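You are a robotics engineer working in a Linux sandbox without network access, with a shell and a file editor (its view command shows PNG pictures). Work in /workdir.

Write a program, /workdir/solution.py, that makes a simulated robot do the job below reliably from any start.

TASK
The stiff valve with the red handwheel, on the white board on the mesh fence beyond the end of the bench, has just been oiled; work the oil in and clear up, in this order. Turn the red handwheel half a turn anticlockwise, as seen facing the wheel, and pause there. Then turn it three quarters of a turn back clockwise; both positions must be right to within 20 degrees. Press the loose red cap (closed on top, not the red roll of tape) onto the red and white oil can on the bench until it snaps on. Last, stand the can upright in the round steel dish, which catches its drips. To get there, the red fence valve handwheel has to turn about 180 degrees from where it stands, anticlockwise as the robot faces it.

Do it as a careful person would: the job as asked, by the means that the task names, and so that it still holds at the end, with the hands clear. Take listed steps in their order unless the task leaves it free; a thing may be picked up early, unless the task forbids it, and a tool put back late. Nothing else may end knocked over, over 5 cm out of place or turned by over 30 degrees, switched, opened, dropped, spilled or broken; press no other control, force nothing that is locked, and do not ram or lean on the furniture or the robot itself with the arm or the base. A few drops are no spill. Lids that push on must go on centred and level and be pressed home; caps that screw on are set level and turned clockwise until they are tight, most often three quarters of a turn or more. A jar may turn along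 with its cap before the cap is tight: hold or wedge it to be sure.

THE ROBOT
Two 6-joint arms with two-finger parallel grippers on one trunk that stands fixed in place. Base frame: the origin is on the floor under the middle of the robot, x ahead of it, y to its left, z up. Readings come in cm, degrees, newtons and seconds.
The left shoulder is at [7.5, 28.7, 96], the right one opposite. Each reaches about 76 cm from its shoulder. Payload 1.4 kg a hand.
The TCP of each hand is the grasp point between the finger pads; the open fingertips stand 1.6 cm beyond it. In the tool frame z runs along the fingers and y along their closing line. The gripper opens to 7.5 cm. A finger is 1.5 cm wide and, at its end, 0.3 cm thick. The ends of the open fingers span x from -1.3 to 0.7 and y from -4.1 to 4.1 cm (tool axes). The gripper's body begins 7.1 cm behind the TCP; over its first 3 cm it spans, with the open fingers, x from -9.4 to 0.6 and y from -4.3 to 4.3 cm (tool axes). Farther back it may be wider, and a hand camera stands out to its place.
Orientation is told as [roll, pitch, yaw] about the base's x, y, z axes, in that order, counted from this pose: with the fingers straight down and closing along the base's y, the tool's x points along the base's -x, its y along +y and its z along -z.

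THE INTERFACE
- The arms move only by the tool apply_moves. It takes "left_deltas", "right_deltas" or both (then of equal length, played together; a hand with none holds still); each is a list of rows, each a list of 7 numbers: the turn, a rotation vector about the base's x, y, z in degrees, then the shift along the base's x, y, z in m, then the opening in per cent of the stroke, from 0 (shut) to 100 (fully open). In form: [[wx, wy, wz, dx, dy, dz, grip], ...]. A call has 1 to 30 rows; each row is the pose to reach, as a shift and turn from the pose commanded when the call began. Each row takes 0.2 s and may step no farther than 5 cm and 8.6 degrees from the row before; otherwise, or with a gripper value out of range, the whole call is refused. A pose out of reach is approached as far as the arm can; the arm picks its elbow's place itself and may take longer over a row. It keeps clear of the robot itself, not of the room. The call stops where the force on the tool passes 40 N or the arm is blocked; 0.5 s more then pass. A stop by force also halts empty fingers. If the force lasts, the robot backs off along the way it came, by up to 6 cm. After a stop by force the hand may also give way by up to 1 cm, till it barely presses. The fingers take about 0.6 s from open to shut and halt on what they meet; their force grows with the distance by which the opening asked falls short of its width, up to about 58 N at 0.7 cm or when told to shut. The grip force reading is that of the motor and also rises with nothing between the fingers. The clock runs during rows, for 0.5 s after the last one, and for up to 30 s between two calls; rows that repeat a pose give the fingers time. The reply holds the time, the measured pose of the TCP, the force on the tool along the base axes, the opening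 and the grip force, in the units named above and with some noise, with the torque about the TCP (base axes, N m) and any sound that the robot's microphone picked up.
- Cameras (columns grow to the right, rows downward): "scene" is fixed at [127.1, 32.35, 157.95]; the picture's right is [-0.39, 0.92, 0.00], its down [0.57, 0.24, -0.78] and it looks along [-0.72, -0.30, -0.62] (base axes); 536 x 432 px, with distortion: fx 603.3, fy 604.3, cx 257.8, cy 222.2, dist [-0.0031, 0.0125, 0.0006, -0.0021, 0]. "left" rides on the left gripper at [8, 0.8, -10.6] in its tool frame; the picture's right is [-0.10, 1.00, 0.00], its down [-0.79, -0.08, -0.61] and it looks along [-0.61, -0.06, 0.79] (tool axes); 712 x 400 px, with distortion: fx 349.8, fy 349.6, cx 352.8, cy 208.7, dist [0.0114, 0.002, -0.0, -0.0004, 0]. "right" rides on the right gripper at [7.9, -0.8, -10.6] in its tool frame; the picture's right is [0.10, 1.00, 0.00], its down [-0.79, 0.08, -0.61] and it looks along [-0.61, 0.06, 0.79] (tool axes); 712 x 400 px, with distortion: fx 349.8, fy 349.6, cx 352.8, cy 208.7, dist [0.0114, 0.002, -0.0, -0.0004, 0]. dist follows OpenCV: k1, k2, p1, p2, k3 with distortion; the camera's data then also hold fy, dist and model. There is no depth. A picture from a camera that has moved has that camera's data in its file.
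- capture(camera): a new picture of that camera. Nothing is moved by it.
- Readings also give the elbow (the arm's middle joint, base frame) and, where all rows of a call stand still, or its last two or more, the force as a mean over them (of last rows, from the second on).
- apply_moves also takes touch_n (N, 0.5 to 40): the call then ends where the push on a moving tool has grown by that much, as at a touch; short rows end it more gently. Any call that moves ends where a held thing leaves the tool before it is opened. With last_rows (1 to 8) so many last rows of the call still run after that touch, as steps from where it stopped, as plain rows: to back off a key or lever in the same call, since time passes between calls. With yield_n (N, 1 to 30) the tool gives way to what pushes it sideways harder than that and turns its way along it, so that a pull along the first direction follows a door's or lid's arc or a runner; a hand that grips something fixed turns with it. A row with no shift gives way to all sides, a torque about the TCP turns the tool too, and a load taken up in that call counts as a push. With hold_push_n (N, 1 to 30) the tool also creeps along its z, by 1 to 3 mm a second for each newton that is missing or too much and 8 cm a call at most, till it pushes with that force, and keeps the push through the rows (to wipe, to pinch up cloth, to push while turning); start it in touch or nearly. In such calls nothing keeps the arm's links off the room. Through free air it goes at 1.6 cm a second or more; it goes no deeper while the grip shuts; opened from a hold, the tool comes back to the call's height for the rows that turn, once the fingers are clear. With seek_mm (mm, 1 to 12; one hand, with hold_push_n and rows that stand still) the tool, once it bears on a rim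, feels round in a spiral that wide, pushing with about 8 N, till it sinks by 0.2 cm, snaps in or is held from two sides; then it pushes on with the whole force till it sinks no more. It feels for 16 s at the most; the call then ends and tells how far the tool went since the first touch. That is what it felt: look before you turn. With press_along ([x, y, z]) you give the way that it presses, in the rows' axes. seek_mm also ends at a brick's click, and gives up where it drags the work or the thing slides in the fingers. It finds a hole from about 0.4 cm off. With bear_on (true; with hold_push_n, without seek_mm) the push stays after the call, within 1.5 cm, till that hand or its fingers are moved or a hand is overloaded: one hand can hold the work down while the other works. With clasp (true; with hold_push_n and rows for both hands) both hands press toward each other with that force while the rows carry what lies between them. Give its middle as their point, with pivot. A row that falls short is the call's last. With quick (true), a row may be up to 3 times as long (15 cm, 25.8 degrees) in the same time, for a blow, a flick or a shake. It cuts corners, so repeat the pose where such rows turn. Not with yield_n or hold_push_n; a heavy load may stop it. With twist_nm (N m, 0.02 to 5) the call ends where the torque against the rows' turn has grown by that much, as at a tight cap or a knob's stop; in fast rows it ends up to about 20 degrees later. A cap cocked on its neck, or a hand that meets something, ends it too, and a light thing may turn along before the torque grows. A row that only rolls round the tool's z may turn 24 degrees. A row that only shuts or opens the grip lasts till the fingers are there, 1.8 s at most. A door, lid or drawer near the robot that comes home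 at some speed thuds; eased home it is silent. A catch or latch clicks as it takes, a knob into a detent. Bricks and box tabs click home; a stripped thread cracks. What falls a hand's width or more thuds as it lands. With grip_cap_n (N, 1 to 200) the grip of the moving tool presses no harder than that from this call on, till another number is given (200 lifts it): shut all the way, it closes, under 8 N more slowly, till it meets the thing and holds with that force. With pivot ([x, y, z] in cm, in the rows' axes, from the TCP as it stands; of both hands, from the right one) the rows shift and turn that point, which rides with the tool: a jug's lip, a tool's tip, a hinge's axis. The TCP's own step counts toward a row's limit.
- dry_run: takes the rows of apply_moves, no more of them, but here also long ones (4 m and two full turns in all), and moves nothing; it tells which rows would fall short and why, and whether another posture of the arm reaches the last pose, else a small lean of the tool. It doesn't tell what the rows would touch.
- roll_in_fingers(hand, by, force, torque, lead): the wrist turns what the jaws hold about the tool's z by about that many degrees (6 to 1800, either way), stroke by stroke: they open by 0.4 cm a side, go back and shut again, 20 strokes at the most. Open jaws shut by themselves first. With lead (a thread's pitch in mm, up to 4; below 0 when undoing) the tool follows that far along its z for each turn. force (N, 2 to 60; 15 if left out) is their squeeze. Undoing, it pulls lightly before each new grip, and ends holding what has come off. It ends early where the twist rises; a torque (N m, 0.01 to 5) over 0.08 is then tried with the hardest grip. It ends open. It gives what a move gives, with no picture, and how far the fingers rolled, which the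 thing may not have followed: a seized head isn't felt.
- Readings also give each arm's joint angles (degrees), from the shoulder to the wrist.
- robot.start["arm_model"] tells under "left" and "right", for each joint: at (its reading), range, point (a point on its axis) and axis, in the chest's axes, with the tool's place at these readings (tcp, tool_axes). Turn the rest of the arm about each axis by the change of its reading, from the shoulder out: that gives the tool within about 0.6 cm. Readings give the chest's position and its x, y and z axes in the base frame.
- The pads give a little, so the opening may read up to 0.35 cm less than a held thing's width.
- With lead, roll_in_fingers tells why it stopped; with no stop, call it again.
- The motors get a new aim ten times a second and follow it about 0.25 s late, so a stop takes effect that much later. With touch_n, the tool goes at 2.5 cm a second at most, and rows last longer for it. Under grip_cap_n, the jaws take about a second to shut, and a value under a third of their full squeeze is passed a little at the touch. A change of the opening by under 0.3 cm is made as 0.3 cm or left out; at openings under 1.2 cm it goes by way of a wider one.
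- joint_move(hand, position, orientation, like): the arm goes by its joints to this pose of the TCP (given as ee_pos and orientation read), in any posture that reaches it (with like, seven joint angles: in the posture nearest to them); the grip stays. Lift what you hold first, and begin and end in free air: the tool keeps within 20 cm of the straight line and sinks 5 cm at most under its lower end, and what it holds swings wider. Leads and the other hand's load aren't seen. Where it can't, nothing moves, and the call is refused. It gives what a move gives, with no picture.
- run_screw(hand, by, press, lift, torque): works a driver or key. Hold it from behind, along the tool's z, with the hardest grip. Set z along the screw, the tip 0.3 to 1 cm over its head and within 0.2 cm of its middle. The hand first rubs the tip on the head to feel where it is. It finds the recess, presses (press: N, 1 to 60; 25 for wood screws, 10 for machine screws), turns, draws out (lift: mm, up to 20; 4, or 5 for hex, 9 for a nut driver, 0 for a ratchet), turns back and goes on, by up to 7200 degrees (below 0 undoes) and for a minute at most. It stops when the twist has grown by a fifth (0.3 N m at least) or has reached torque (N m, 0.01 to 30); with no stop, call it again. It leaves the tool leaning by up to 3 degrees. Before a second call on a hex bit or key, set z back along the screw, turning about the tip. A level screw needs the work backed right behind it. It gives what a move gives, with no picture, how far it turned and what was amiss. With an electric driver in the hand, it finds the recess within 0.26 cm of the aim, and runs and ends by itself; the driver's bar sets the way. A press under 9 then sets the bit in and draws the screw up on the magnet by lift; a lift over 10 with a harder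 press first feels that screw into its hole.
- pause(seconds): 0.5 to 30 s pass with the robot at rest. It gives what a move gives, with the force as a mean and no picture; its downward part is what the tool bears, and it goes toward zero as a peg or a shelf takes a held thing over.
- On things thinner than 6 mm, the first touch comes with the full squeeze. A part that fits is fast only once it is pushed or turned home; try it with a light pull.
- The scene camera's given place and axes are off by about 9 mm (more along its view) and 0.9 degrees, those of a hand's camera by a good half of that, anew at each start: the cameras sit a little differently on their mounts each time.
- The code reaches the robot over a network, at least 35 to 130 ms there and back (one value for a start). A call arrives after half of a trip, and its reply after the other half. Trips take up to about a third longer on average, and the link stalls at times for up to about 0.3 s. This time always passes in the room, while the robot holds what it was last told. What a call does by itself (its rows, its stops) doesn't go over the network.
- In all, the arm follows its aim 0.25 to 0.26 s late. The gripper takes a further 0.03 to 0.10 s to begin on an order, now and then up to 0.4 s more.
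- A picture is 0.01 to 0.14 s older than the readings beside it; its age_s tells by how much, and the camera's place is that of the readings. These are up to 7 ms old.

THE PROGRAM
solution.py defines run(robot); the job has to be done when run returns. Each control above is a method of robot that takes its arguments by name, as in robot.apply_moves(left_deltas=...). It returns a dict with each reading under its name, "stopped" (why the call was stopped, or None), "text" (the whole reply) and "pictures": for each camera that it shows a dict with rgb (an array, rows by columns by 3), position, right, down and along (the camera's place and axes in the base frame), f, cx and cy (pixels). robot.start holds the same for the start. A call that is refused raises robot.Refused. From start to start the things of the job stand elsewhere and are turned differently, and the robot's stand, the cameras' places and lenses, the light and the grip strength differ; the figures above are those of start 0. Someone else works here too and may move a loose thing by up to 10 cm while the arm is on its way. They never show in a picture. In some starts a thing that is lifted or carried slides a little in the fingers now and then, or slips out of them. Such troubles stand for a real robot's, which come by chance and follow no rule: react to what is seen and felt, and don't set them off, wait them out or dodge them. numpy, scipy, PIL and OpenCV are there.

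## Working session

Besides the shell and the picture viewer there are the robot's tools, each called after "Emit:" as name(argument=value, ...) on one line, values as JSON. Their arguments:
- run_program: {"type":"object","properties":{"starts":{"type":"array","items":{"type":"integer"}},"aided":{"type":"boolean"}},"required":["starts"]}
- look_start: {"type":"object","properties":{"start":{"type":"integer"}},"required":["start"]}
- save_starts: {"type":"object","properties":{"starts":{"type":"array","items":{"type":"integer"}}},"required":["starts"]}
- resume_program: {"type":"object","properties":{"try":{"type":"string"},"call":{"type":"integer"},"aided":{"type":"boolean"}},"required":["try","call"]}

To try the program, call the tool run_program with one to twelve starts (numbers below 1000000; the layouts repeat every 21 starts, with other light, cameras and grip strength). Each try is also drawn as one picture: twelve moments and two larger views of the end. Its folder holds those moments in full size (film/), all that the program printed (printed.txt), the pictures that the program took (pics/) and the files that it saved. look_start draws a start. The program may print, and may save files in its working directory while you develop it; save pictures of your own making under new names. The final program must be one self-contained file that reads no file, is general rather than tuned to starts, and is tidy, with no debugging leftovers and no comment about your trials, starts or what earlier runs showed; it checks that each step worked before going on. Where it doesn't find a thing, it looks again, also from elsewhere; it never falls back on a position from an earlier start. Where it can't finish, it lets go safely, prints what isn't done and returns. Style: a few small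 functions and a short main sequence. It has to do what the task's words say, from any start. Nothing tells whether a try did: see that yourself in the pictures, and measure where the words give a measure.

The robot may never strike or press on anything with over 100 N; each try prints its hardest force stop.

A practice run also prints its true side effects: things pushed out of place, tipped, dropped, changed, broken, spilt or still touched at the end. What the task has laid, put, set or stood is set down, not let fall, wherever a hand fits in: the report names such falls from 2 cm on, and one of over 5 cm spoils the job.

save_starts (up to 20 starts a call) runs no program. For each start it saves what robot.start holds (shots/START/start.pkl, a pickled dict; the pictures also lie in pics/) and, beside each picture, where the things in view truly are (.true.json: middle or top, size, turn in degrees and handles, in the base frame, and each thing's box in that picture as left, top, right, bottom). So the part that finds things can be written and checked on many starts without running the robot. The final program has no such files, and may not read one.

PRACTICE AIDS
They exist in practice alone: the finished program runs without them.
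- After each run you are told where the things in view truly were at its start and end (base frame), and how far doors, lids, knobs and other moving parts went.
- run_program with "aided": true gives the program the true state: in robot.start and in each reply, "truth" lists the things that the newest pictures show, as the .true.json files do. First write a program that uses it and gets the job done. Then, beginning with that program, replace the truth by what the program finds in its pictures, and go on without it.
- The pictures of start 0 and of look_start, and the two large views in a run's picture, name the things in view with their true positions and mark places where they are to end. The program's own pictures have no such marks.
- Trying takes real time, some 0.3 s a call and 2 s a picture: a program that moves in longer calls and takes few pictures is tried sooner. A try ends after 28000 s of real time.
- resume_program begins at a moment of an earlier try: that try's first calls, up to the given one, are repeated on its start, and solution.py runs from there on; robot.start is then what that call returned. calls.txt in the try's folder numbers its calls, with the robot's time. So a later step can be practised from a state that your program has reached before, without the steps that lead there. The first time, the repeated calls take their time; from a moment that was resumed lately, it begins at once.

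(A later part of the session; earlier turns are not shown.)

```bash
cd /workdir && sed -n 1,400p solution.py
```

```text
"""Works the oil into the fence valve, snaps the cap onto the oil can and stands the can in the dish.

Lengths are in cm, angles in degrees, forces in newtons, all in the robot's base frame.
"""
import re
from collections import namedtuple
from contextlib import suppress
from itertools import product

import cv2
import numpy as np
from scipy.optimize import least_squares
from scipy.spatial.transform import Rotation

UP = np.array([0., 0., 1.])
TOOL_DOWN = np.diag([-1., 1., -1.])


class Failed(Exception):
    """A step did not go as it should."""


# ---------------------------------------------------------------- geometry

def unit(v):
    return np.asarray(v, float) / np.linalg.norm(v)


def rotation(vector):
    return Rotation.from_rotvec(vector, degrees=True).as_matrix()


def rotvec(R):
    return Rotation.from_matrix(R).as_rotvec(degrees=True)


def bearing(v):
    return np.degrees(np.arctan2(v[1], v[0]))


def ahead(heading):
    return rotation(heading * UP)[:, 0]


def apart(a, b):
    """Distance as seen from above."""
    return np.linalg.norm((a - b)[..., :2], axis=-1)


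def leaning(heading, dip):
    """Tool axes with the fingers along heading and dip below the level, the camera underneath."""
    return rotation(heading * UP) @ rotation([0, dip - 90, 0]) @ TOOL_DOWN


# ---------------------------------------------------------------- the arms

class Link:
    """Passes calls on to the robot and listens for the cap, which snaps on and pops off."""

    def __init__(self, robot):
        self.robot, self.start, self.snapped = robot, robot.start, False

    def __call__(self, control, **arguments):
        try:
            reply = getattr(self.robot, control)(**arguments)
        except self.robot.Refused as why:
            raise Failed(why)
        for sound in re.findall("snap|pop", " ".join(re.findall("(?m)^heard.*", reply["text"]))):
            self.snapped = sound == "snap"
        return reply

    def view(self, camera):
        return View(self("capture", camera=camera)["pictures"][camera])


class Arm:
    """One arm with soft joints: its aim is the goal plus what friction and the load take away."""
    JOINTS = [0, 1, 3, 4, 5, 6]
    STIFFNESS = np.array([80., 80., 80., 10., 10., 10.])  # N m / rad

    def __init__(self, link, side):
        self.link, self.side = link, side
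        model = link.start["arm_model"][side]
        self.at, self.points, self.axes, limits = (
            np.array(model[key], float)[self.JOINTS] for key in ("at", "point", "axis", "range"))
        self.low, self.high = limits.T
        self.chest = np.array(link.start["chest position"], float)
        self.base = self.chest + self.points[0]
        self.tool = np.array(model["tcp"]), Rotation.from_matrix(np.transpose(model["tool_axes"])).as_matrix()
        self.slack = np.eye(3)  # true tool axes = read tool axes @ slack
        self.opening = 100.
        self.read(link.start)
        self.restart()

    def read(self, reply):
        def reading(name):
            return np.array(reply[f"{self.side}_{name}"], float)
        self.p, self.width, self.squeeze = reading("ee_pos"), float(reading("grip_width")), float(reading("grip_force"))
        self.R = Rotation.from_euler("xyz", reading("orientation"), degrees=True).as_matrix() @ TOOL_DOWN
        self.q = self.solve(self.p, self.R, reading("joint angles")[self.JOINTS])[0]

    def restart(self):
        """Takes the measured pose as the commanded one."""
        self.told = self.p, self.R
        self.goal, self.aim, self.trim, self.push = self.q, self.q, np.zeros(6), 0.

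    def forward(self, q):
        """TCP, tool axes and Jacobian (per radian) at the joint angles q."""
        R, t, axes, points = np.eye(3), self.chest, [], []
        for step, axis, point in zip(rotation(self.axes * (q - self.at)[:, None]), self.axes, self.points):
            axes.append(R @ axis)
            points.append(R @ point + t)
            R, t = R @ step, t + R @ (point - step @ point)
        p = R @ self.tool[0] + t
        return p, R @ self.tool[1], np.hstack([np.cross(axes, p - points), axes]).T

    def solve(self, p, R, q):
        """Joint angles nearest to a pose as read, and by how much they miss it."""
        weight = np.array([1, 1, 1, 20, 20, 20.])
        for _ in range(40):
            at, axes, jacobian = self.forward(q)
            miss, A = np.r_[p - at, np.radians(rotvec(R @ axes.T))] * weight, jacobian * weight[:, None]
            step = np.degrees(np.linalg.solve(A.T @ A + (.01 + np.linalg.norm(miss)) * np.eye(6), A.T @ miss))
            q, before = np.clip(q + step / max(1, np.abs(step).max() / 25), self.low, self.high), q
            if np.abs(q - before).max() < .01:
                break
        return q, np.linalg.norm(miss)

    def joints(self, p, R, seed=None):
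        """Joint angles that give the tool this true pose, or None."""
        if seed is None:
            seed = np.array([-bearing(p - self.base), 40, 100, 0, 90, 0])
        q, miss = self.solve(p, R @ self.slack.T, seed)
        return q if miss < .3 else None

    def pose(self):
        """The true pose that the arm is meant to have."""
        p, R, _ = self.forward(self.goal)
        return p, R @ self.slack

    def send(self, poses, **options):
        """Plays poses of the TCP as rows."""
        for first in range(0, len(poses), 30):
            part = poses[first:first + 30]
            rows = [[*rotvec(R @ self.told[1].T).tolist(), *((p - self.told[0]) / 100).tolist(), self.opening]
                    for p, R in part]
            reply = self.link("apply_moves", **{f"{self.side}_deltas": rows}, **options)
            self.read(reply)
            self.told = part[-1]
            if reply["stopped"]:
                self.restart()
                raise Failed(reply["stopped"])

    def aim_for(self, q):
        """What the joints must be told, to stand at q and push down as hard as is wanted."""
        torques = -self.forward(q)[2][2] / 100 * self.push
        return np.clip(q + self.trim + np.degrees(torques / self.STIFFNESS), self.low, self.high)

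    def follow(self, goals, speed=3.):
        """Goes through joint goals, starting and ending gently, at about speed cm a row."""
        aims = [self.aim] + [self.aim_for(q) for q in goals]
        path = np.vstack([np.linspace(a, b, 2 + int(np.abs(b - a).max() / 3))[1:] for a, b in zip(aims, aims[1:])])
        path = np.vstack([aims[0], path])
        poses = [self.forward(q)[:2] for q in path]
        length = np.cumsum([0] + [max(np.linalg.norm(a[0] - b[0]), np.linalg.norm(rotvec(a[1] @ b[1].T)) / 1.8) + 1e-6
                                  for a, b in zip(poses, poses[1:])])
        t = np.linspace(0, 1, 2 + int(length[-1] / speed))[1:]
        stops = length[-1] * (t - np.sin(2 * np.pi * t) / (6 * np.pi))
        rows = np.transpose([np.interp(stops, length, column) for column in path.T])
        self.goal, self.aim = goals[-1], aims[-1]
        self.send([self.forward(q)[:2] for q in rows])

    def through(self, poses, speed=3.):
        """Goes through true poses that lie close together."""
        goals = [self.goal]
        for p, R in poses:
            goals.append(self.joints(p, R, goals[-1]))
            if goals[-1] is None:
                raise Failed(f"the {self.side} arm can't reach {np.round(p)}")
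        self.follow(goals[1:], speed)

    def swing(self, p, R):
        """Goes to a pose by the joints, through free air."""
        goal = self.joints(p, R)
        if goal is None:
            raise Failed(f"the {self.side} arm can't reach {np.round(p)}")
        self.trim = np.zeros(6)
        self.follow([goal])

    def slide(self, p, R=None, speed=2.):
        """Goes to a pose in a straight line."""
        p0, R0 = self.pose()
        turn = np.zeros(3) if R is None else rotvec(R @ R0.T)
        steps = np.linspace(0, 1, 2 + int(np.linalg.norm(p - p0) / 2 + np.linalg.norm(turn) / 6))[1:]
        self.through([(p0 + (p - p0) * t, rotation(turn * t) @ R0) for t in steps], speed)

    def settle(self, within=.15):
        """Trims the aim till the arm has really arrived."""
        p, R, _ = self.forward(self.goal)
        for _ in range(5):
            if np.linalg.norm(p - self.p) < within and np.linalg.norm(rotvec(R @ self.R.T)) < 7 * within:
                break
            self.trim = self.trim + .75 * np.clip(self.goal - self.q, -4, 4)
            self.follow([self.goal])

    def place(self, p, R=None, within=.15, speed=2.):
        self.slide(p, R, speed)
        self.settle(within)

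    def grip(self, opening, force=200):
        self.opening = float(opening)
        self.send([self.told] * (4 if opening else 7), grip_cap_n=force)


# ---------------------------------------------------------------- pictures

class View:
    """A picture without distortion, with the camera's place and axes (right, down, along)."""

    def __init__(self, picture):
        fx, fy = picture["f"], picture.get("fy", picture["f"])
        self.K = np.array([[fx, 0, picture["cx"]], [0, fy, picture["cy"]], [0, 0, 1]])
        rgb = np.ascontiguousarray(picture["rgb"])
        maps = cv2.initUndistortRectifyMap(self.K, np.array(picture.get("dist", np.zeros(5)), float), None, self.K,
                                           rgb.shape[1::-1], cv2.CV_32FC1)
        self.rgb = cv2.remap(rgb, *maps, cv2.INTER_LINEAR, borderMode=cv2.BORDER_REPLICATE).astype(np.float32)
        self.grey = self.rgb.mean(2)
        self.place = np.array(picture["position"], float)
        self.axes = Rotation.from_matrix(np.c_[picture["right"], picture["down"], picture["along"]]).as_matrix()
        self.hidden = np.ones(self.grey.shape, bool)
        self.hidden[4:-4, 4:-4] = False
        white = np.median(self.rgb[self.grey >= np.median(self.grey)], 0)
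        r, g, b = cv2.split(cv2.GaussianBlur(self.rgb, (0, 0), .8) * (white[1] / white))
        self.red = (r - g - 1.5 * np.maximum(g - b, 0)) / (r + 12) > .25

    def pixels(self, points):
        c = (points - self.place) @ (self.axes @ self.K.T)
        return np.clip(c[..., :2] / np.maximum(c[..., 2:], 1e-3), -2000, 2000)

    def rays(self, pixels):
        return np.insert(np.asarray(pixels, float), 2, 1, -1) @ np.linalg.inv(self.K).T @ self.axes.T

    def on_plane(self, pixels, point, normal=UP):
        rays = self.rays(pixels)
        return self.place + rays * ((point - self.place) @ normal / (rays @ normal))[..., None]

    def covered(self, points):
        """The pixels that the convex body with these corners covers."""
        mask = np.zeros(self.grey.shape, np.uint8)
        cv2.fillConvexPoly(mask, cv2.convexHull(self.pixels(points).round().astype(np.int32)), 1)
        return mask > 0

    def edges(self, blur, hidden=False):
        """For each pixel, the doubled direction of the gradient as a vector no longer than 1."""
        image = cv2.GaussianBlur(np.sqrt(self.rgb + 5), (0, 0), blur)
        gx, gy = cv2.Sobel(image, -1, 1, 0) / 8, cv2.Sobel(image, -1, 0, 1) / 8
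        xx, yy, xy = (gx * gx).mean(2), (gy * gy).mean(2), (gx * gy).mean(2)
        scale = cv2.dilate(xx + yy, np.ones((int(2 * blur) * 2 + 1,) * 2)) + (.1 / blur) ** 2
        return np.dstack([xx - yy, 2 * xy]) * (~(self.hidden | hidden) / scale)[..., None]

    def red_blobs(self):
        red = cv2.morphologyEx((self.red & ~self.hidden).astype(np.uint8), cv2.MORPH_OPEN, np.ones((3, 3)))
        count, labels, stats, _ = cv2.connectedComponentsWithStats(red)
        return [labels == i for i in range(1, count) if stats[i, cv2.CC_STAT_AREA] >= 100]

    def outline(self, blob, skip=(0, 0)):
        """Sub-pixel points on a blob's outer edge, where it isn't hidden and doesn't face along skip."""
        contours = cv2.findContours(blob.astype(np.uint8), cv2.RETR_EXTERNAL, cv2.CHAIN_APPROX_NONE)[0]
        points = max(contours, key=len)[:, 0].astype(float)
        along = np.roll(points, -3, 0) - np.roll(points, 3, 0)
        across = along[:, ::-1] * [-1, 1] / (np.linalg.norm(along, axis=1, keepdims=True) + 1e-6)
        steps = np.arange(-3.5, 3.6, .25)
        probes = points[:, None] + across[:, None] * steps[:, None]
        colours = sample(cv2.GaussianBlur((self.rgb / 64) ** 2.2, (0, 0), .7), probes)
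        slope = np.linalg.norm(colours[:, 4:] - colours[:, :-4], axis=2) ** 4 + 1e-15
        points += across * (slope @ steps[2:-2] / slope.sum(1))[:, None]
        return points[(sample(~self.hidden, probes).min(1) > .99) & (across @ skip < .4)]


def sample(image, pixels):
    """The image's values at an n x m array of pixels; 0 outside it."""
    image, pixels = image.astype(np.float32), pixels.astype(np.float32)
    return np.concatenate([cv2.remap(image, pixels[i:i + 30000], None, cv2.INTER_LINEAR)
                           for i in range(0, len(pixels), 30000)])


def grown(mask, pixels):
    return cv2.dilate(mask.astype(np.uint8), np.ones((2 * pixels + 1,) * 2)) > 0


def grid(middle, half, step):
    ticks = [m + step * np.arange(-int(h / step), int(h / step) + 1) for m, h in zip(middle, half)]
    return np.stack(np.meshgrid(*ticks, indexing="ij"), -1)


def room_axes(view, headings, hold=0):
    """The three directions that most straight lines of the picture follow; hold draws them toward the level."""
    brightened = (255 * (view.grey / 255) ** .6).astype(np.uint8)
    lines = cv2.createLineSegmentDetector().detect(brightened)[0].reshape(-1, 2, 2)
    length = np.linalg.norm(lines[:, 0] - lines[:, 1], axis=1)
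    lines, weight = lines[length > 9], np.minimum(length[length > 9], 80)
    normals = np.cross(view.rays(lines[:, 0]), view.rays(lines[:, 1]))
    normals /= np.linalg.norm(normals, axis=1, keepdims=True)

    def refined(axes):
        for width in np.radians([5, 5, 4, 4, 3, 3, 2, 2, 1.5, 1.5, 1, 1, 1]):
            nearest = axes.T[np.abs(normals @ axes).argmin(1)]
            miss, A = (normals * nearest).sum(1), np.cross(nearest, normals)
            w = weight * np.exp(-.5 * (miss / width) ** 2)
            stiffness = A.T @ (A * w[:, None]) + np.diag([5 + hold, 5 + hold, 5])
            pull = hold * np.cross(axes[:, 2], UP) - A.T @ (w * miss)
            axes = rotation(np.degrees(np.linalg.solve(stiffness, pull))) @ axes
        return w.sum() * (axes[2, 2] > np.cos(np.radians(12))), axes

    return max((refined(rotation(h * UP)) for h in headings), key=lambda fit: fit[0])[1]


def fingertip(grey, guess):
    """The topmost pixel of the dark finger that stands under the guessed pixel."""
    u, v = np.round(guess).astype(int)
    box = cv2.GaussianBlur(grey, (0, 0), .7)[v - 40:v + 75, u - 60:u + 60]
    finger = np.percentile(box[-20:], 20)
    dark = (box < finger + .3 * (np.median(box[:35]) - finger)).astype(np.uint8)
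    dark = cv2.morphologyEx(dark, cv2.MORPH_OPEN, cv2.getStructuringElement(cv2.MORPH_ELLIPSE, (5, 5)))
    labels = cv2.connectedComponents(dark)[1]
    y, x = np.nonzero(labels == np.bincount(labels[-20:][dark[-20:] > 0], minlength=2).argmax())
    return (u - 60 + x[y < y.min() + 4].mean(), v - 40 + y.min()) if len(y) else guess


class Hand(Arm):
    """An arm with its camera, whose pictures are levelled by the room's lines and tied to the fingertips."""
    TIPS = np.array([[.65, -3.88, 1.5], [.65, 3.88, 1.5]])
    FINGER = np.array([(.75, 0, 1.55), (.75, .35, 1.55), (-.3, 0, 1.6), (-1.4, 0, .3), (.9, 0, -6.5),
                       (.9, 2.2, -6.5), (-8, 0, -6.5), (-8, 2.2, -6.5), (-3, 2.9, -4.5)])
    RAIL = np.array([(x, y, z) for x in (.9, -5) for y in (-6, 6) for z in (-6.2, -9)])

    def __init__(self, link, side, room):
        super().__init__(link, side)
        self.room = room
        view = View(link.start["pictures"][side])
        self.brightest, self.calibrations = view.grey, 0
        self.tcp_in_camera = (self.p - view.place) @ view.axes
        self.bias = np.zeros(3)  # from where a survey puts things to where this hand finds them
        self.low_down = False  # among the things on the bench
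        self.origin = None  # the pose in which it took what it carries

    def holds(self):
        return self.opening == 0 and 6 < self.width < 6.9

    def above(self, p):
        """The point over p from which the hand passes over everything on the bench."""
        return np.r_[p[:2], BENCH + 23 + self.bias[2]]

    def calibrate(self, view):
        """Finds the TCP from the open fingertips, which alone stay dark in all pictures."""
        self.brightest = np.maximum(self.brightest, view.grey)
        tips = self.p + self.TIPS @ self.R.T
        seen = [fingertip(self.brightest, guess) for guess in view.pixels(tips)]
        fit = least_squares(lambda shift: (view.pixels(tips + shift) - seen).ravel(), np.zeros(3))
        if np.abs(fit.fun).max() < 3.5 and np.linalg.norm(fit.x) < 3.5:
            self.tcp_in_camera = (self.p + fit.x - view.place) @ view.axes
            self.calibrations += 1

    def look(self):
        return self.levelled(self.link.view(self.side))

    def levelled(self, view):
        if self.calibrations < 3 and self.width > 7.4:
            self.calibrate(view)
        turn = rotation(self.room * UP) @ room_axes(view, self.room + np.array([-4, 0, 4])).T
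        if np.linalg.norm(rotvec(turn)) < 12:
            self.slack = self.R.T @ turn @ self.R
        view.tool = self.R @ self.slack
        view.axes = view.tool @ self.R.T @ view.axes
        view.place = self.p - view.axes @ self.tcp_in_camera
        finger = self.FINGER + [0, self.width / 2, 0]
        for part in (finger, finger * [1, -1, 1], self.RAIL):
            view.hidden |= grown(view.covered(self.p + part @ view.tool.T), 4)
        return view


# ---------------------------------------------------------------- finding the things

BENCH = 72.  # height of its top
CAP_HEIGHT, CAP_ON_CAN, CAN_HEIGHT, CAN_RADIUS = 4.6, 15.3, 16.2, 3.3  # CAP_ON_CAN: cap's middle over the can's foot
DISH_HEIGHT, DISH_FLOOR, DISH_RADIUS = 4.2, 1.4, 7.35
CAP_SHAPE = np.vstack([[r * ahead(a) + (h - CAP_HEIGHT / 2) * UP for a in np.arange(0, 360, 7.5)]
                       for r, h in [(3.3, 0), (3.3, 4.25), (3.2, 4.48), (2.95, 4.57)]])

Wheel = namedtuple("Wheel", "middle axis lobes match")
Cap = namedtuple("Cap", "middle axes match")


def fit_wheel(view, blob, axis):
    """Fits a six-lobed wheel on a level axis; lobes is their angle, anticlockwise as one faces it."""
    edge = view.outline(blob)
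    if len(edge) < 40 or (view.rays(edge) @ axis).min() < .25:
        return None
    right = np.cross(axis, UP)
    flat = (view.on_plane(edge, view.place + axis, axis) - view.place) @ (right + 1j * UP)
```

Emit:
run_program(starts=[121,122,123,124,125,126,127,128,129,130,131,132], aided=false)

```text
start 121: the program ran to its end; ended at 343 s after 278 calls; force stops 0; side effects: none; picture: runs/035_start121/film.png
truly, at the start (base frame, cm): red fence valve handwheel middle [44.5, -34.8, 68.4], turned to 360.0 degrees (shut 0.0, open 1440.0); penetrating oil can middle [56.6, 13.6, 80.1], turned -127.0 degrees; steel parts dish middle [53.3, 34.4, 74.1], turned 135.0 degrees
truly, at the end (base frame, cm): red fence valve handwheel middle [44.5, -34.8, 68.4], turned to 267.7 degrees (shut 0.0, open 1440.0); penetrating oil can middle [53.4, 33.7, 81.5], turned -103.0 degrees; steel parts dish middle [53.3, 34.4, 74.1], turned 135.0 degrees; lid middle [53.4, 33.7, 88.7], turned 150.0 degrees
truly, parts that move: red fence valve handwheel turns from 0 (shut) to 1440 (open) degrees: 360 at the start, 267.7 to 540.3 on the way, 267.7 at the end; red tie tab turns from 0 (shut) to 25 (open) degrees: -0 at the start, -0 to -0 on the way, -0 at the end; yellow cable tie tail turns from 0 (shut) to 30 (open) degrees: -0 at the start, -0 to -0 on the way, -0 at the end; green bench valve handwheel turns from 0 (shut) to 1440 (open) degrees: 0 at the start, 0 to 0 on the way, 0 at the end; fittings drawer slides from 0 (shut) to 340 (open) mm: 0 at the start, 0 to 0 on the way, 0 at the end
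All done.

start 122: the program ran to its end; ended at 353 s after 298 calls; force stops 0; side effects: none; picture: runs/035_start122/film.png
truly, at the start (base frame, cm): red fence valve handwheel middle [48.0, -38.4, 68.4], turned to 360.0 degrees (shut 0.0, open 1440.0); penetrating oil can middle [65.3, 12.0, 80.1], turned -120.0 degrees; steel parts dish middle [51.7, 26.8, 74.1], turned 63.0 degrees; red tie tab middle [59.6, -40.2, 76.9], turned to -0.0 degrees (shut 0.0, open 25.0)
truly, at the end (base frame, cm): red fence valve handwheel middle [48.0, -38.4, 68.4], turned to 269.4 degrees (shut 0.0, open 1440.0); penetrating oil can middle [52.2, 26.3, 81.5], turned -108.0 degrees; steel parts dish middle [51.7, 26.8, 74.1], turned 63.0 degrees; lid middle [52.2, 26.3, 88.7], turned 155.0 degrees
truly, parts that move: red fence valve handwheel turns from 0 (shut) to 1440 (open) degrees: 360 at the start, 269.4 to 538.6 on the way, 269.4 at the end; red tie tab turns from 0 (shut) to 25 (open) degrees: -0 at the start, -0 to -0 on the way, -0 at the end; yellow cable tie tail turns from 0 (shut) to 30 (open) degrees: -0 at the start, -0 to -0 on the way, -0 at the end; green bench valve handwheel turns from 0 (shut) to 1440 (open) degrees: 0 at the start, 0 to 0 on the way, 0 at the end; fittings drawer slides from 0 (shut) to 340 (open) mm: 0 at the start, 0 to 0 on the way, 0 at the end
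All done.

start 123: the program ran to its end; ended at 341 s after 292 calls; force stops 0; side effects: none; picture: runs/035_start123/film.png
truly, at the start (base frame, cm): red fence valve handwheel middle [48.0, -38.4, 68.4], turned to 360.0 degrees (shut 0.0, open 1440.0); penetrating oil can middle [62.4, 16.1, 80.1], turned 161.0 degrees; steel parts dish middle [54.0, 31.7, 74.1], turned -2.0 degrees
truly, at the end (base frame, cm): red fence valve handwheel middle [48.0, -38.4, 68.4], turned to 268.8 degrees (shut 0.0, open 1440.0); penetrating oil can middle [54.1, 31.5, 81.5], turned 176.0 degrees; steel parts dish middle [54.0, 31.7, 74.1], turned -1.0 degrees; lid middle [54.1, 31.5, 88.7], turned 162.0 degrees
truly, parts that move: red fence valve handwheel turns from 0 (shut) to 1440 (open) degrees: 360 at the start, 268.8 to 540.5 on the way, 268.8 at the end; red tie tab turns from 0 (shut) to 25 (open) degrees: -0 at the start, -0 to -0 on the way, -0 at the end; yellow cable tie tail turns from 0 (shut) to 30 (open) degrees: -0 at the start, -0 to -0 on the way, -0 at the end; green bench valve handwheel turns from 0 (shut) to 1440 (open) degrees: 0 at the start, 0 to 0 on the way, 0 at the end; fittings drawer slides from 0 (shut) to 340 (open) mm: 0 at the start, 0 to 0 on the way, 0 at the end
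All done.

start 124: the program ran to its end; ended at 290 s after 243 calls; force stops 0; side effects: none; picture: runs/035_start124/film.png
truly, at the start (base frame, cm): red fence valve handwheel middle [40.9, -31.3, 68.4], turned to 360.0 degrees (shut 0.0, open 1440.0); penetrating oil can middle [60.0, 20.1, 80.1], turned 127.0 degrees; steel parts dish middle [43.6, 31.6, 74.1], turned 178.0 degrees; red tie tab middle [52.5, -33.1, 76.9], turned to -0.0 degrees (shut 0.0, open 25.0)
truly, at the end (base frame, cm): red fence valve handwheel middle [40.9, -31.3, 68.4], turned to 267.1 degrees (shut 0.0, open 1440.0); penetrating oil can middle [43.9, 31.6, 81.5], turned 141.0 degrees; steel parts dish middle [43.6, 31.6, 74.1], turned 178.0 degrees; lid middle [43.9, 31.6, 88.7], turned 138.0 degrees; red tie tab middle [52.5, -33.1, 76.9], turned to -0.0 degrees (shut 0.0, open 25.0)
truly, parts that move: red fence valve handwheel turns from 0 (shut) to 1440 (open) degrees: 360 at the start, 267.1 to 542 on the way, 267.1 at the end; red tie tab turns from 0 (shut) to 25 (open) degrees: -0 at the start, -0 to -0 on the way, -0 at the end; yellow cable tie tail turns from 0 (shut) to 30 (open) degrees: -0 at the start, -0 to -0 on the way, -0 at the end; green bench valve handwheel turns from 0 (shut) to 1440 (open) degrees: 0 at the start, 0 to 0 on the way, 0 at the end; fittings drawer slides from 0 (shut) to 340 (open) mm: 0 at the start, 0 to 0 on the way, 0 at the end
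All done.

start 125: the program ran to its end; ended at 383 s after 331 calls; force stops 0; side effects: none; picture: runs/035_start125/film.png
truly, at the start (base frame, cm): red fence valve handwheel middle [44.5, -34.8, 68.4], turned to 360.0 degrees (shut 0.0, open 1440.0); penetrating oil can middle [64.4, 11.9, 80.1], turned 135.0 degrees; steel parts dish middle [57.7, 33.4, 74.1], turned 125.0 degrees
truly, at the end (base frame, cm): red fence valve handwheel middle [44.5, -34.8, 68.4], turned to 269.9 degrees (shut 0.0, open 1440.0); penetrating oil can middle [57.7, 33.1, 81.5], turned 155.0 degrees; steel parts dish middle [57.7, 33.4, 74.1], turned 125.0 degrees; lid middle [57.7, 33.1, 88.7], turned 149.0 degrees
truly, parts that move: red fence valve handwheel turns from 0 (shut) to 1440 (open) degrees: 360 at the start, 269.9 to 540.2 on the way, 269.9 at the end; red tie tab turns from 0 (shut) to 25 (open) degrees: -0 at the start, -0 to -0 on the way, -0 at the end; yellow cable tie tail turns from 0 (shut) to 30 (open) degrees: -0 at the start, -0 to -0 on the way, -0 at the end; green bench valve handwheel turns from 0 (shut) to 1440 (open) degrees: 0 at the start, 0 to 0 on the way, 0 at the end; fittings drawer slides from 0 (shut) to 340 (open) mm: 0 at the start, 0 to 0 on the way, 0 at the end
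Setback in standing the can in the dish: things have been moved.
Setback in standing the can in the dish: things have been moved.
Setback in standing the can in the dish: things have been moved.
All done.

start 126: the program ran to its end; ended at 271 s after 228 calls; force stops 0; side effects: none; picture: runs/035_start126/film.png
truly, at the start (base frame, cm): red fence valve handwheel middle [44.5, -41.9, 68.4], turned to 360.0 degrees (shut 0.0, open 1440.0); penetrating oil can middle [57.3, 8.3, 80.1], turned 115.0 degrees; steel parts dish middle [47.7, 17.3, 74.1], turned 135.0 degrees; red tie tab middle [56.1, -43.7, 76.9], turned to -0.0 degrees (shut 0.0, open 25.0)
truly, at the end (base frame, cm): red fence valve handwheel middle [44.5, -41.9, 68.4], turned to 268.4 degrees (shut 0.0, open 1440.0); penetrating oil can middle [47.8, 17.5, 81.5], turned 122.0 degrees; steel parts dish middle [47.7, 17.3, 74.1], turned 135.0 degrees; lid middle [47.8, 17.5, 88.7], turned 151.0 degrees
truly, parts that move: red fence valve handwheel turns from 0 (shut) to 1440 (open) degrees: 360 at the start, 268.4 to 541 on the way, 268.4 at the end; red tie tab turns from 0 (shut) to 25 (open) degrees: -0 at the start, -0 to -0 on the way, -0 at the end; yellow cable tie tail turns from 0 (shut) to 30 (open) degrees: -0 at the start, -0 to -0 on the way, -0 at the end; green bench valve handwheel turns from 0 (shut) to 1440 (open) degrees: 0 at the start, 0 to 0 on the way, 0 at the end
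All done.

start 127: the program ran to its end; ended at 286 s after 241 calls; force stops 0; side effects: none; picture: runs/035_start127/film.png
truly, at the start (base frame, cm): red fence valve handwheel middle [44.5, -27.8, 68.4], turned to 360.0 degrees (shut 0.0, open 1440.0); penetrating oil can middle [64.4, 31.3, 80.1], turned -114.0 degrees; steel parts dish middle [45.7, 33.7, 74.1], turned -46.0 degrees; red tie tab middle [56.1, -29.5, 76.9], turned to -0.0 degrees (shut 0.0, open 25.0)
truly, at the end (base frame, cm): red fence valve handwheel middle [44.5, -27.8, 68.4], turned to 268.8 degrees (shut 0.0, open 1440.0); penetrating oil can middle [46.3, 33.4, 81.5], turned -110.0 degrees; steel parts dish middle [45.8, 33.7, 74.1], turned -46.0 degrees; lid middle [46.3, 33.4, 88.7], turned 155.0 degrees; red tie tab middle [56.1, -29.5, 76.9], turned to -0.0 degrees (shut 0.0, open 25.0)
truly, parts that move: red fence valve handwheel turns from 0 (shut) to 1440 (open) degrees: 360 at the start, 268.8 to 540.5 on the way, 268.8 at the end; red tie tab turns from 0 (shut) to 25 (open) degrees: -0 at the start, -0 to -0 on the way, -0 at the end; yellow cable tie tail turns from 0 (shut) to 30 (open) degrees: -0 at the start, -0 to -0 on the way, -0 at the end; green bench valve handwheel turns from 0 (shut) to 1440 (open) degrees: 0 at the start, 0 to 0 on the way, 0 at the end; fittings drawer slides from 0 (shut) to 340 (open) mm: 0 at the start, 0 to 0 on the way, 0 at the end
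All done.

start 128: the program ran to its end; ended at 279 s after 242 calls; force stops 0; side effects: none; picture: runs/035_start128/film.png
truly, at the start (base frame, cm): red fence valve handwheel middle [40.9, -38.4, 68.4], turned to 360.0 degrees (shut 0.0, open 1440.0); penetrating oil can middle [57.2, 11.1, 80.1], turned -42.0 degrees; steel parts dish middle [52.8, 28.3, 74.1], turned -56.0 degrees; red tie tab middle [52.5, -40.2, 76.9], turned to -0.0 degrees (shut 0.0, open 25.0)
truly, at the end (base frame, cm): red fence valve handwheel middle [40.9, -38.4, 68.4], turned to 268.3 degrees (shut 0.0, open 1440.0); penetrating oil can middle [52.8, 28.0, 81.5], turned -24.0 degrees; steel parts dish middle [52.8, 28.3, 74.1], turned -56.0 degrees; lid middle [52.8, 28.0, 88.7], turned 119.0 degrees
truly, parts that move: red fence valve handwheel turns from 0 (shut) to 1440 (open) degrees: 360 at the start, 268.3 to 541.4 on the way, 268.3 at the end; red tie tab turns from 0 (shut) to 25 (open) degrees: -0 at the start, -0 to -0 on the way, -0 at the end; yellow cable tie tail turns from 0 (shut) to 30 (open) degrees: -0 at the start, -0 to -0 on the way, -0 at the end; green bench valve handwheel turns from 0 (shut) to 1440 (open) degrees: 0 at the start, 0 to 0 on the way, 0 at the end
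All done.

start 129: the program ran to its end; ended at 340 s after 274 calls; force stops 0; side effects: none; picture: runs/035_start129/film.png
truly, at the start (base frame, cm): red fence valve handwheel middle [44.5, -34.8, 68.4], turned to 360.0 degrees (shut 0.0, open 1440.0); penetrating oil can middle [60.5, 15.5, 80.1], turned -113.0 degrees; steel parts dish middle [48.2, 31.2, 74.1], turned 101.0 degrees
truly, at the end (base frame, cm): red fence valve handwheel middle [44.5, -34.8, 68.4], turned to 268.9 degrees (shut 0.0, open 1440.0); penetrating oil can middle [48.4, 31.1, 81.5], turned -96.0 degrees; steel parts dish middle [48.2, 31.2, 74.1], turned 102.0 degrees; lid middle [48.4, 31.1, 88.7], turned 158.0 degrees
truly, parts that move: red fence valve handwheel turns from 0 (shut) to 1440 (open) degrees: 360 at the start, 268.9 to 539.7 on the way, 268.9 at the end; red tie tab turns from 0 (shut) to 25 (open) degrees: -0 at the start, -0 to -0 on the way, -0 at the end; yellow cable tie tail turns from 0 (shut) to 30 (open) degrees: -0 at the start, -0 to -0 on the way, -0 at the end; green bench valve handwheel turns from 0 (shut) to 1440 (open) degrees: 0 at the start, 0 to 0 on the way, 0 at the end; fittings drawer slides from 0 (shut) to 340 (open) mm: 0 at the start, 0 to 0 on the way, 0 at the end
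All done.

start 130: the program ran to its end; ended at 374 s after 321 calls; force stops 0; side effects: none; picture: runs/035_start130/film.png
truly, at the start (base frame, cm): red fence valve handwheel middle [44.5, -34.8, 68.4], turned to 360.0 degrees (shut 0.0, open 1440.0); penetrating oil can middle [65.1, 11.2, 80.1], turned 135.0 degrees; steel parts dish middle [53.1, 36.3, 74.1], turned -22.0 degrees
truly, at the end (base frame, cm): red fence valve handwheel middle [44.5, -34.8, 68.4], turned to 267.8 degrees (shut 0.0, open 1440.0); penetrating oil can middle [52.3, 36.1, 81.5], turned 161.0 degrees; steel parts dish middle [53.1, 36.3, 74.1], turned -22.0 degrees; lid middle [52.3, 36.1, 88.7], turned 161.0 degrees
truly, parts that move: red fence valve handwheel turns from 0 (shut) to 1440 (open) degrees: 360 at the start, 267.8 to 539.5 on the way, 267.8 at the end; red tie tab turns from 0 (shut) to 25 (open) degrees: -0 at the start, -0 to -0 on the way, -0 at the end; yellow cable tie tail turns from 0 (shut) to 30 (open) degrees: -0 at the start, -0 to -0 on the way, -0 at the end; green bench valve handwheel turns from 0 (shut) to 1440 (open) degrees: 0 at the start, 0 to 0 on the way, 0 at the end; fittings drawer slides from 0 (shut) to 340 (open) mm: 0 at the start, 0 to 0 on the way, 0 at the end
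All done.

start 131: the program ran to its end; ended at 271 s after 239 calls; force stops 0; side effects: none; picture: runs/035_start131/film.png
truly, at the start (base frame, cm): red fence valve handwheel middle [44.5, -27.8, 68.4], turned to 360.0 degrees (shut 0.0, open 1440.0); penetrating oil can middle [62.3, 26.4, 80.1], turned -33.0 degrees; steel parts dish middle [51.9, 43.6, 74.1], turned -104.0 degrees
truly, at the end (base frame, cm): red fence valve handwheel middle [44.5, -27.8, 68.4], turned to 267.4 degrees (shut 0.0, open 1440.0); penetrating oil can middle [52.4, 44.1, 81.5], turned -12.0 degrees; steel parts dish middle [51.9, 43.6, 74.1], turned -104.0 degrees; lid middle [52.4, 44.1, 88.7], turned 167.0 degrees
truly, parts that move: red fence valve handwheel turns from 0 (shut) to 1440 (open) degrees: 360 at the start, 267.4 to 542.1 on the way, 267.4 at the end; yellow cable tie tail turns from 0 (shut) to 30 (open) degrees: -0 at the start, -0 to -0 on the way, -0 at the end; red tie tab turns from 0 (shut) to 25 (open) degrees: -0 at the start, -0 to -0 on the way, -0 at the end; green bench valve handwheel turns from 0 (shut) to 1440 (open) degrees: 0 at the start, 0 to 0 on the way, 0 at the end; fittings drawer slides from 0 (shut) to 340 (open) mm: 0 at the start, 0 to 0 on the way, 0 at the end
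All done.

start 132: the program ran to its end; ended at 317 s after 283 calls; force stops 0; side effects: none; picture: runs/035_start132/film.png
truly, at the start (base frame, cm): red fence valve handwheel middle [40.9, -31.3, 68.4], turned to 360.0 degrees (shut 0.0, open 1440.0); penetrating oil can middle [60.5, 15.8, 80.1], turned 135.0 degrees; steel parts dish middle [48.8, 25.9, 74.1], turned -50.0 degrees; red tie tab middle [52.5, -33.1, 76.9], turned to -0.0 degrees (shut 0.0, open 25.0); lid middle [66.5, 8.5, 74.3], turned 135.0 degrees
truly, at the end (base frame, cm): red fence valve handwheel middle [40.9, -31.3, 68.4], turned to 267.0 degrees (shut 0.0, open 1440.0); penetrating oil can middle [48.9, 25.7, 81.5], turned 146.0 degrees; steel parts dish middle [48.8, 25.9, 74.1], turned -50.0 degrees; lid middle [48.9, 25.7, 88.7], turned 138.0 degrees
truly, parts that move: red fence valve handwheel turns from 0 (shut) to 1440 (open) degrees: 360 at the start, 267 to 541.7 on the way, 267 at the end; red tie tab turns from 0 (shut) to 25 (open) degrees: -0 at the start, -0 to -0 on the way, -0 at the end; yellow cable tie tail turns from 0 (shut) to 30 (open) degrees: -0 at the start, -0 to -0 on the way, -0 at the end; green bench valve handwheel turns from 0 (shut) to 1440 (open) degrees: 0 at the start, 0 to 0 on the way, 0 at the end
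All done.
```

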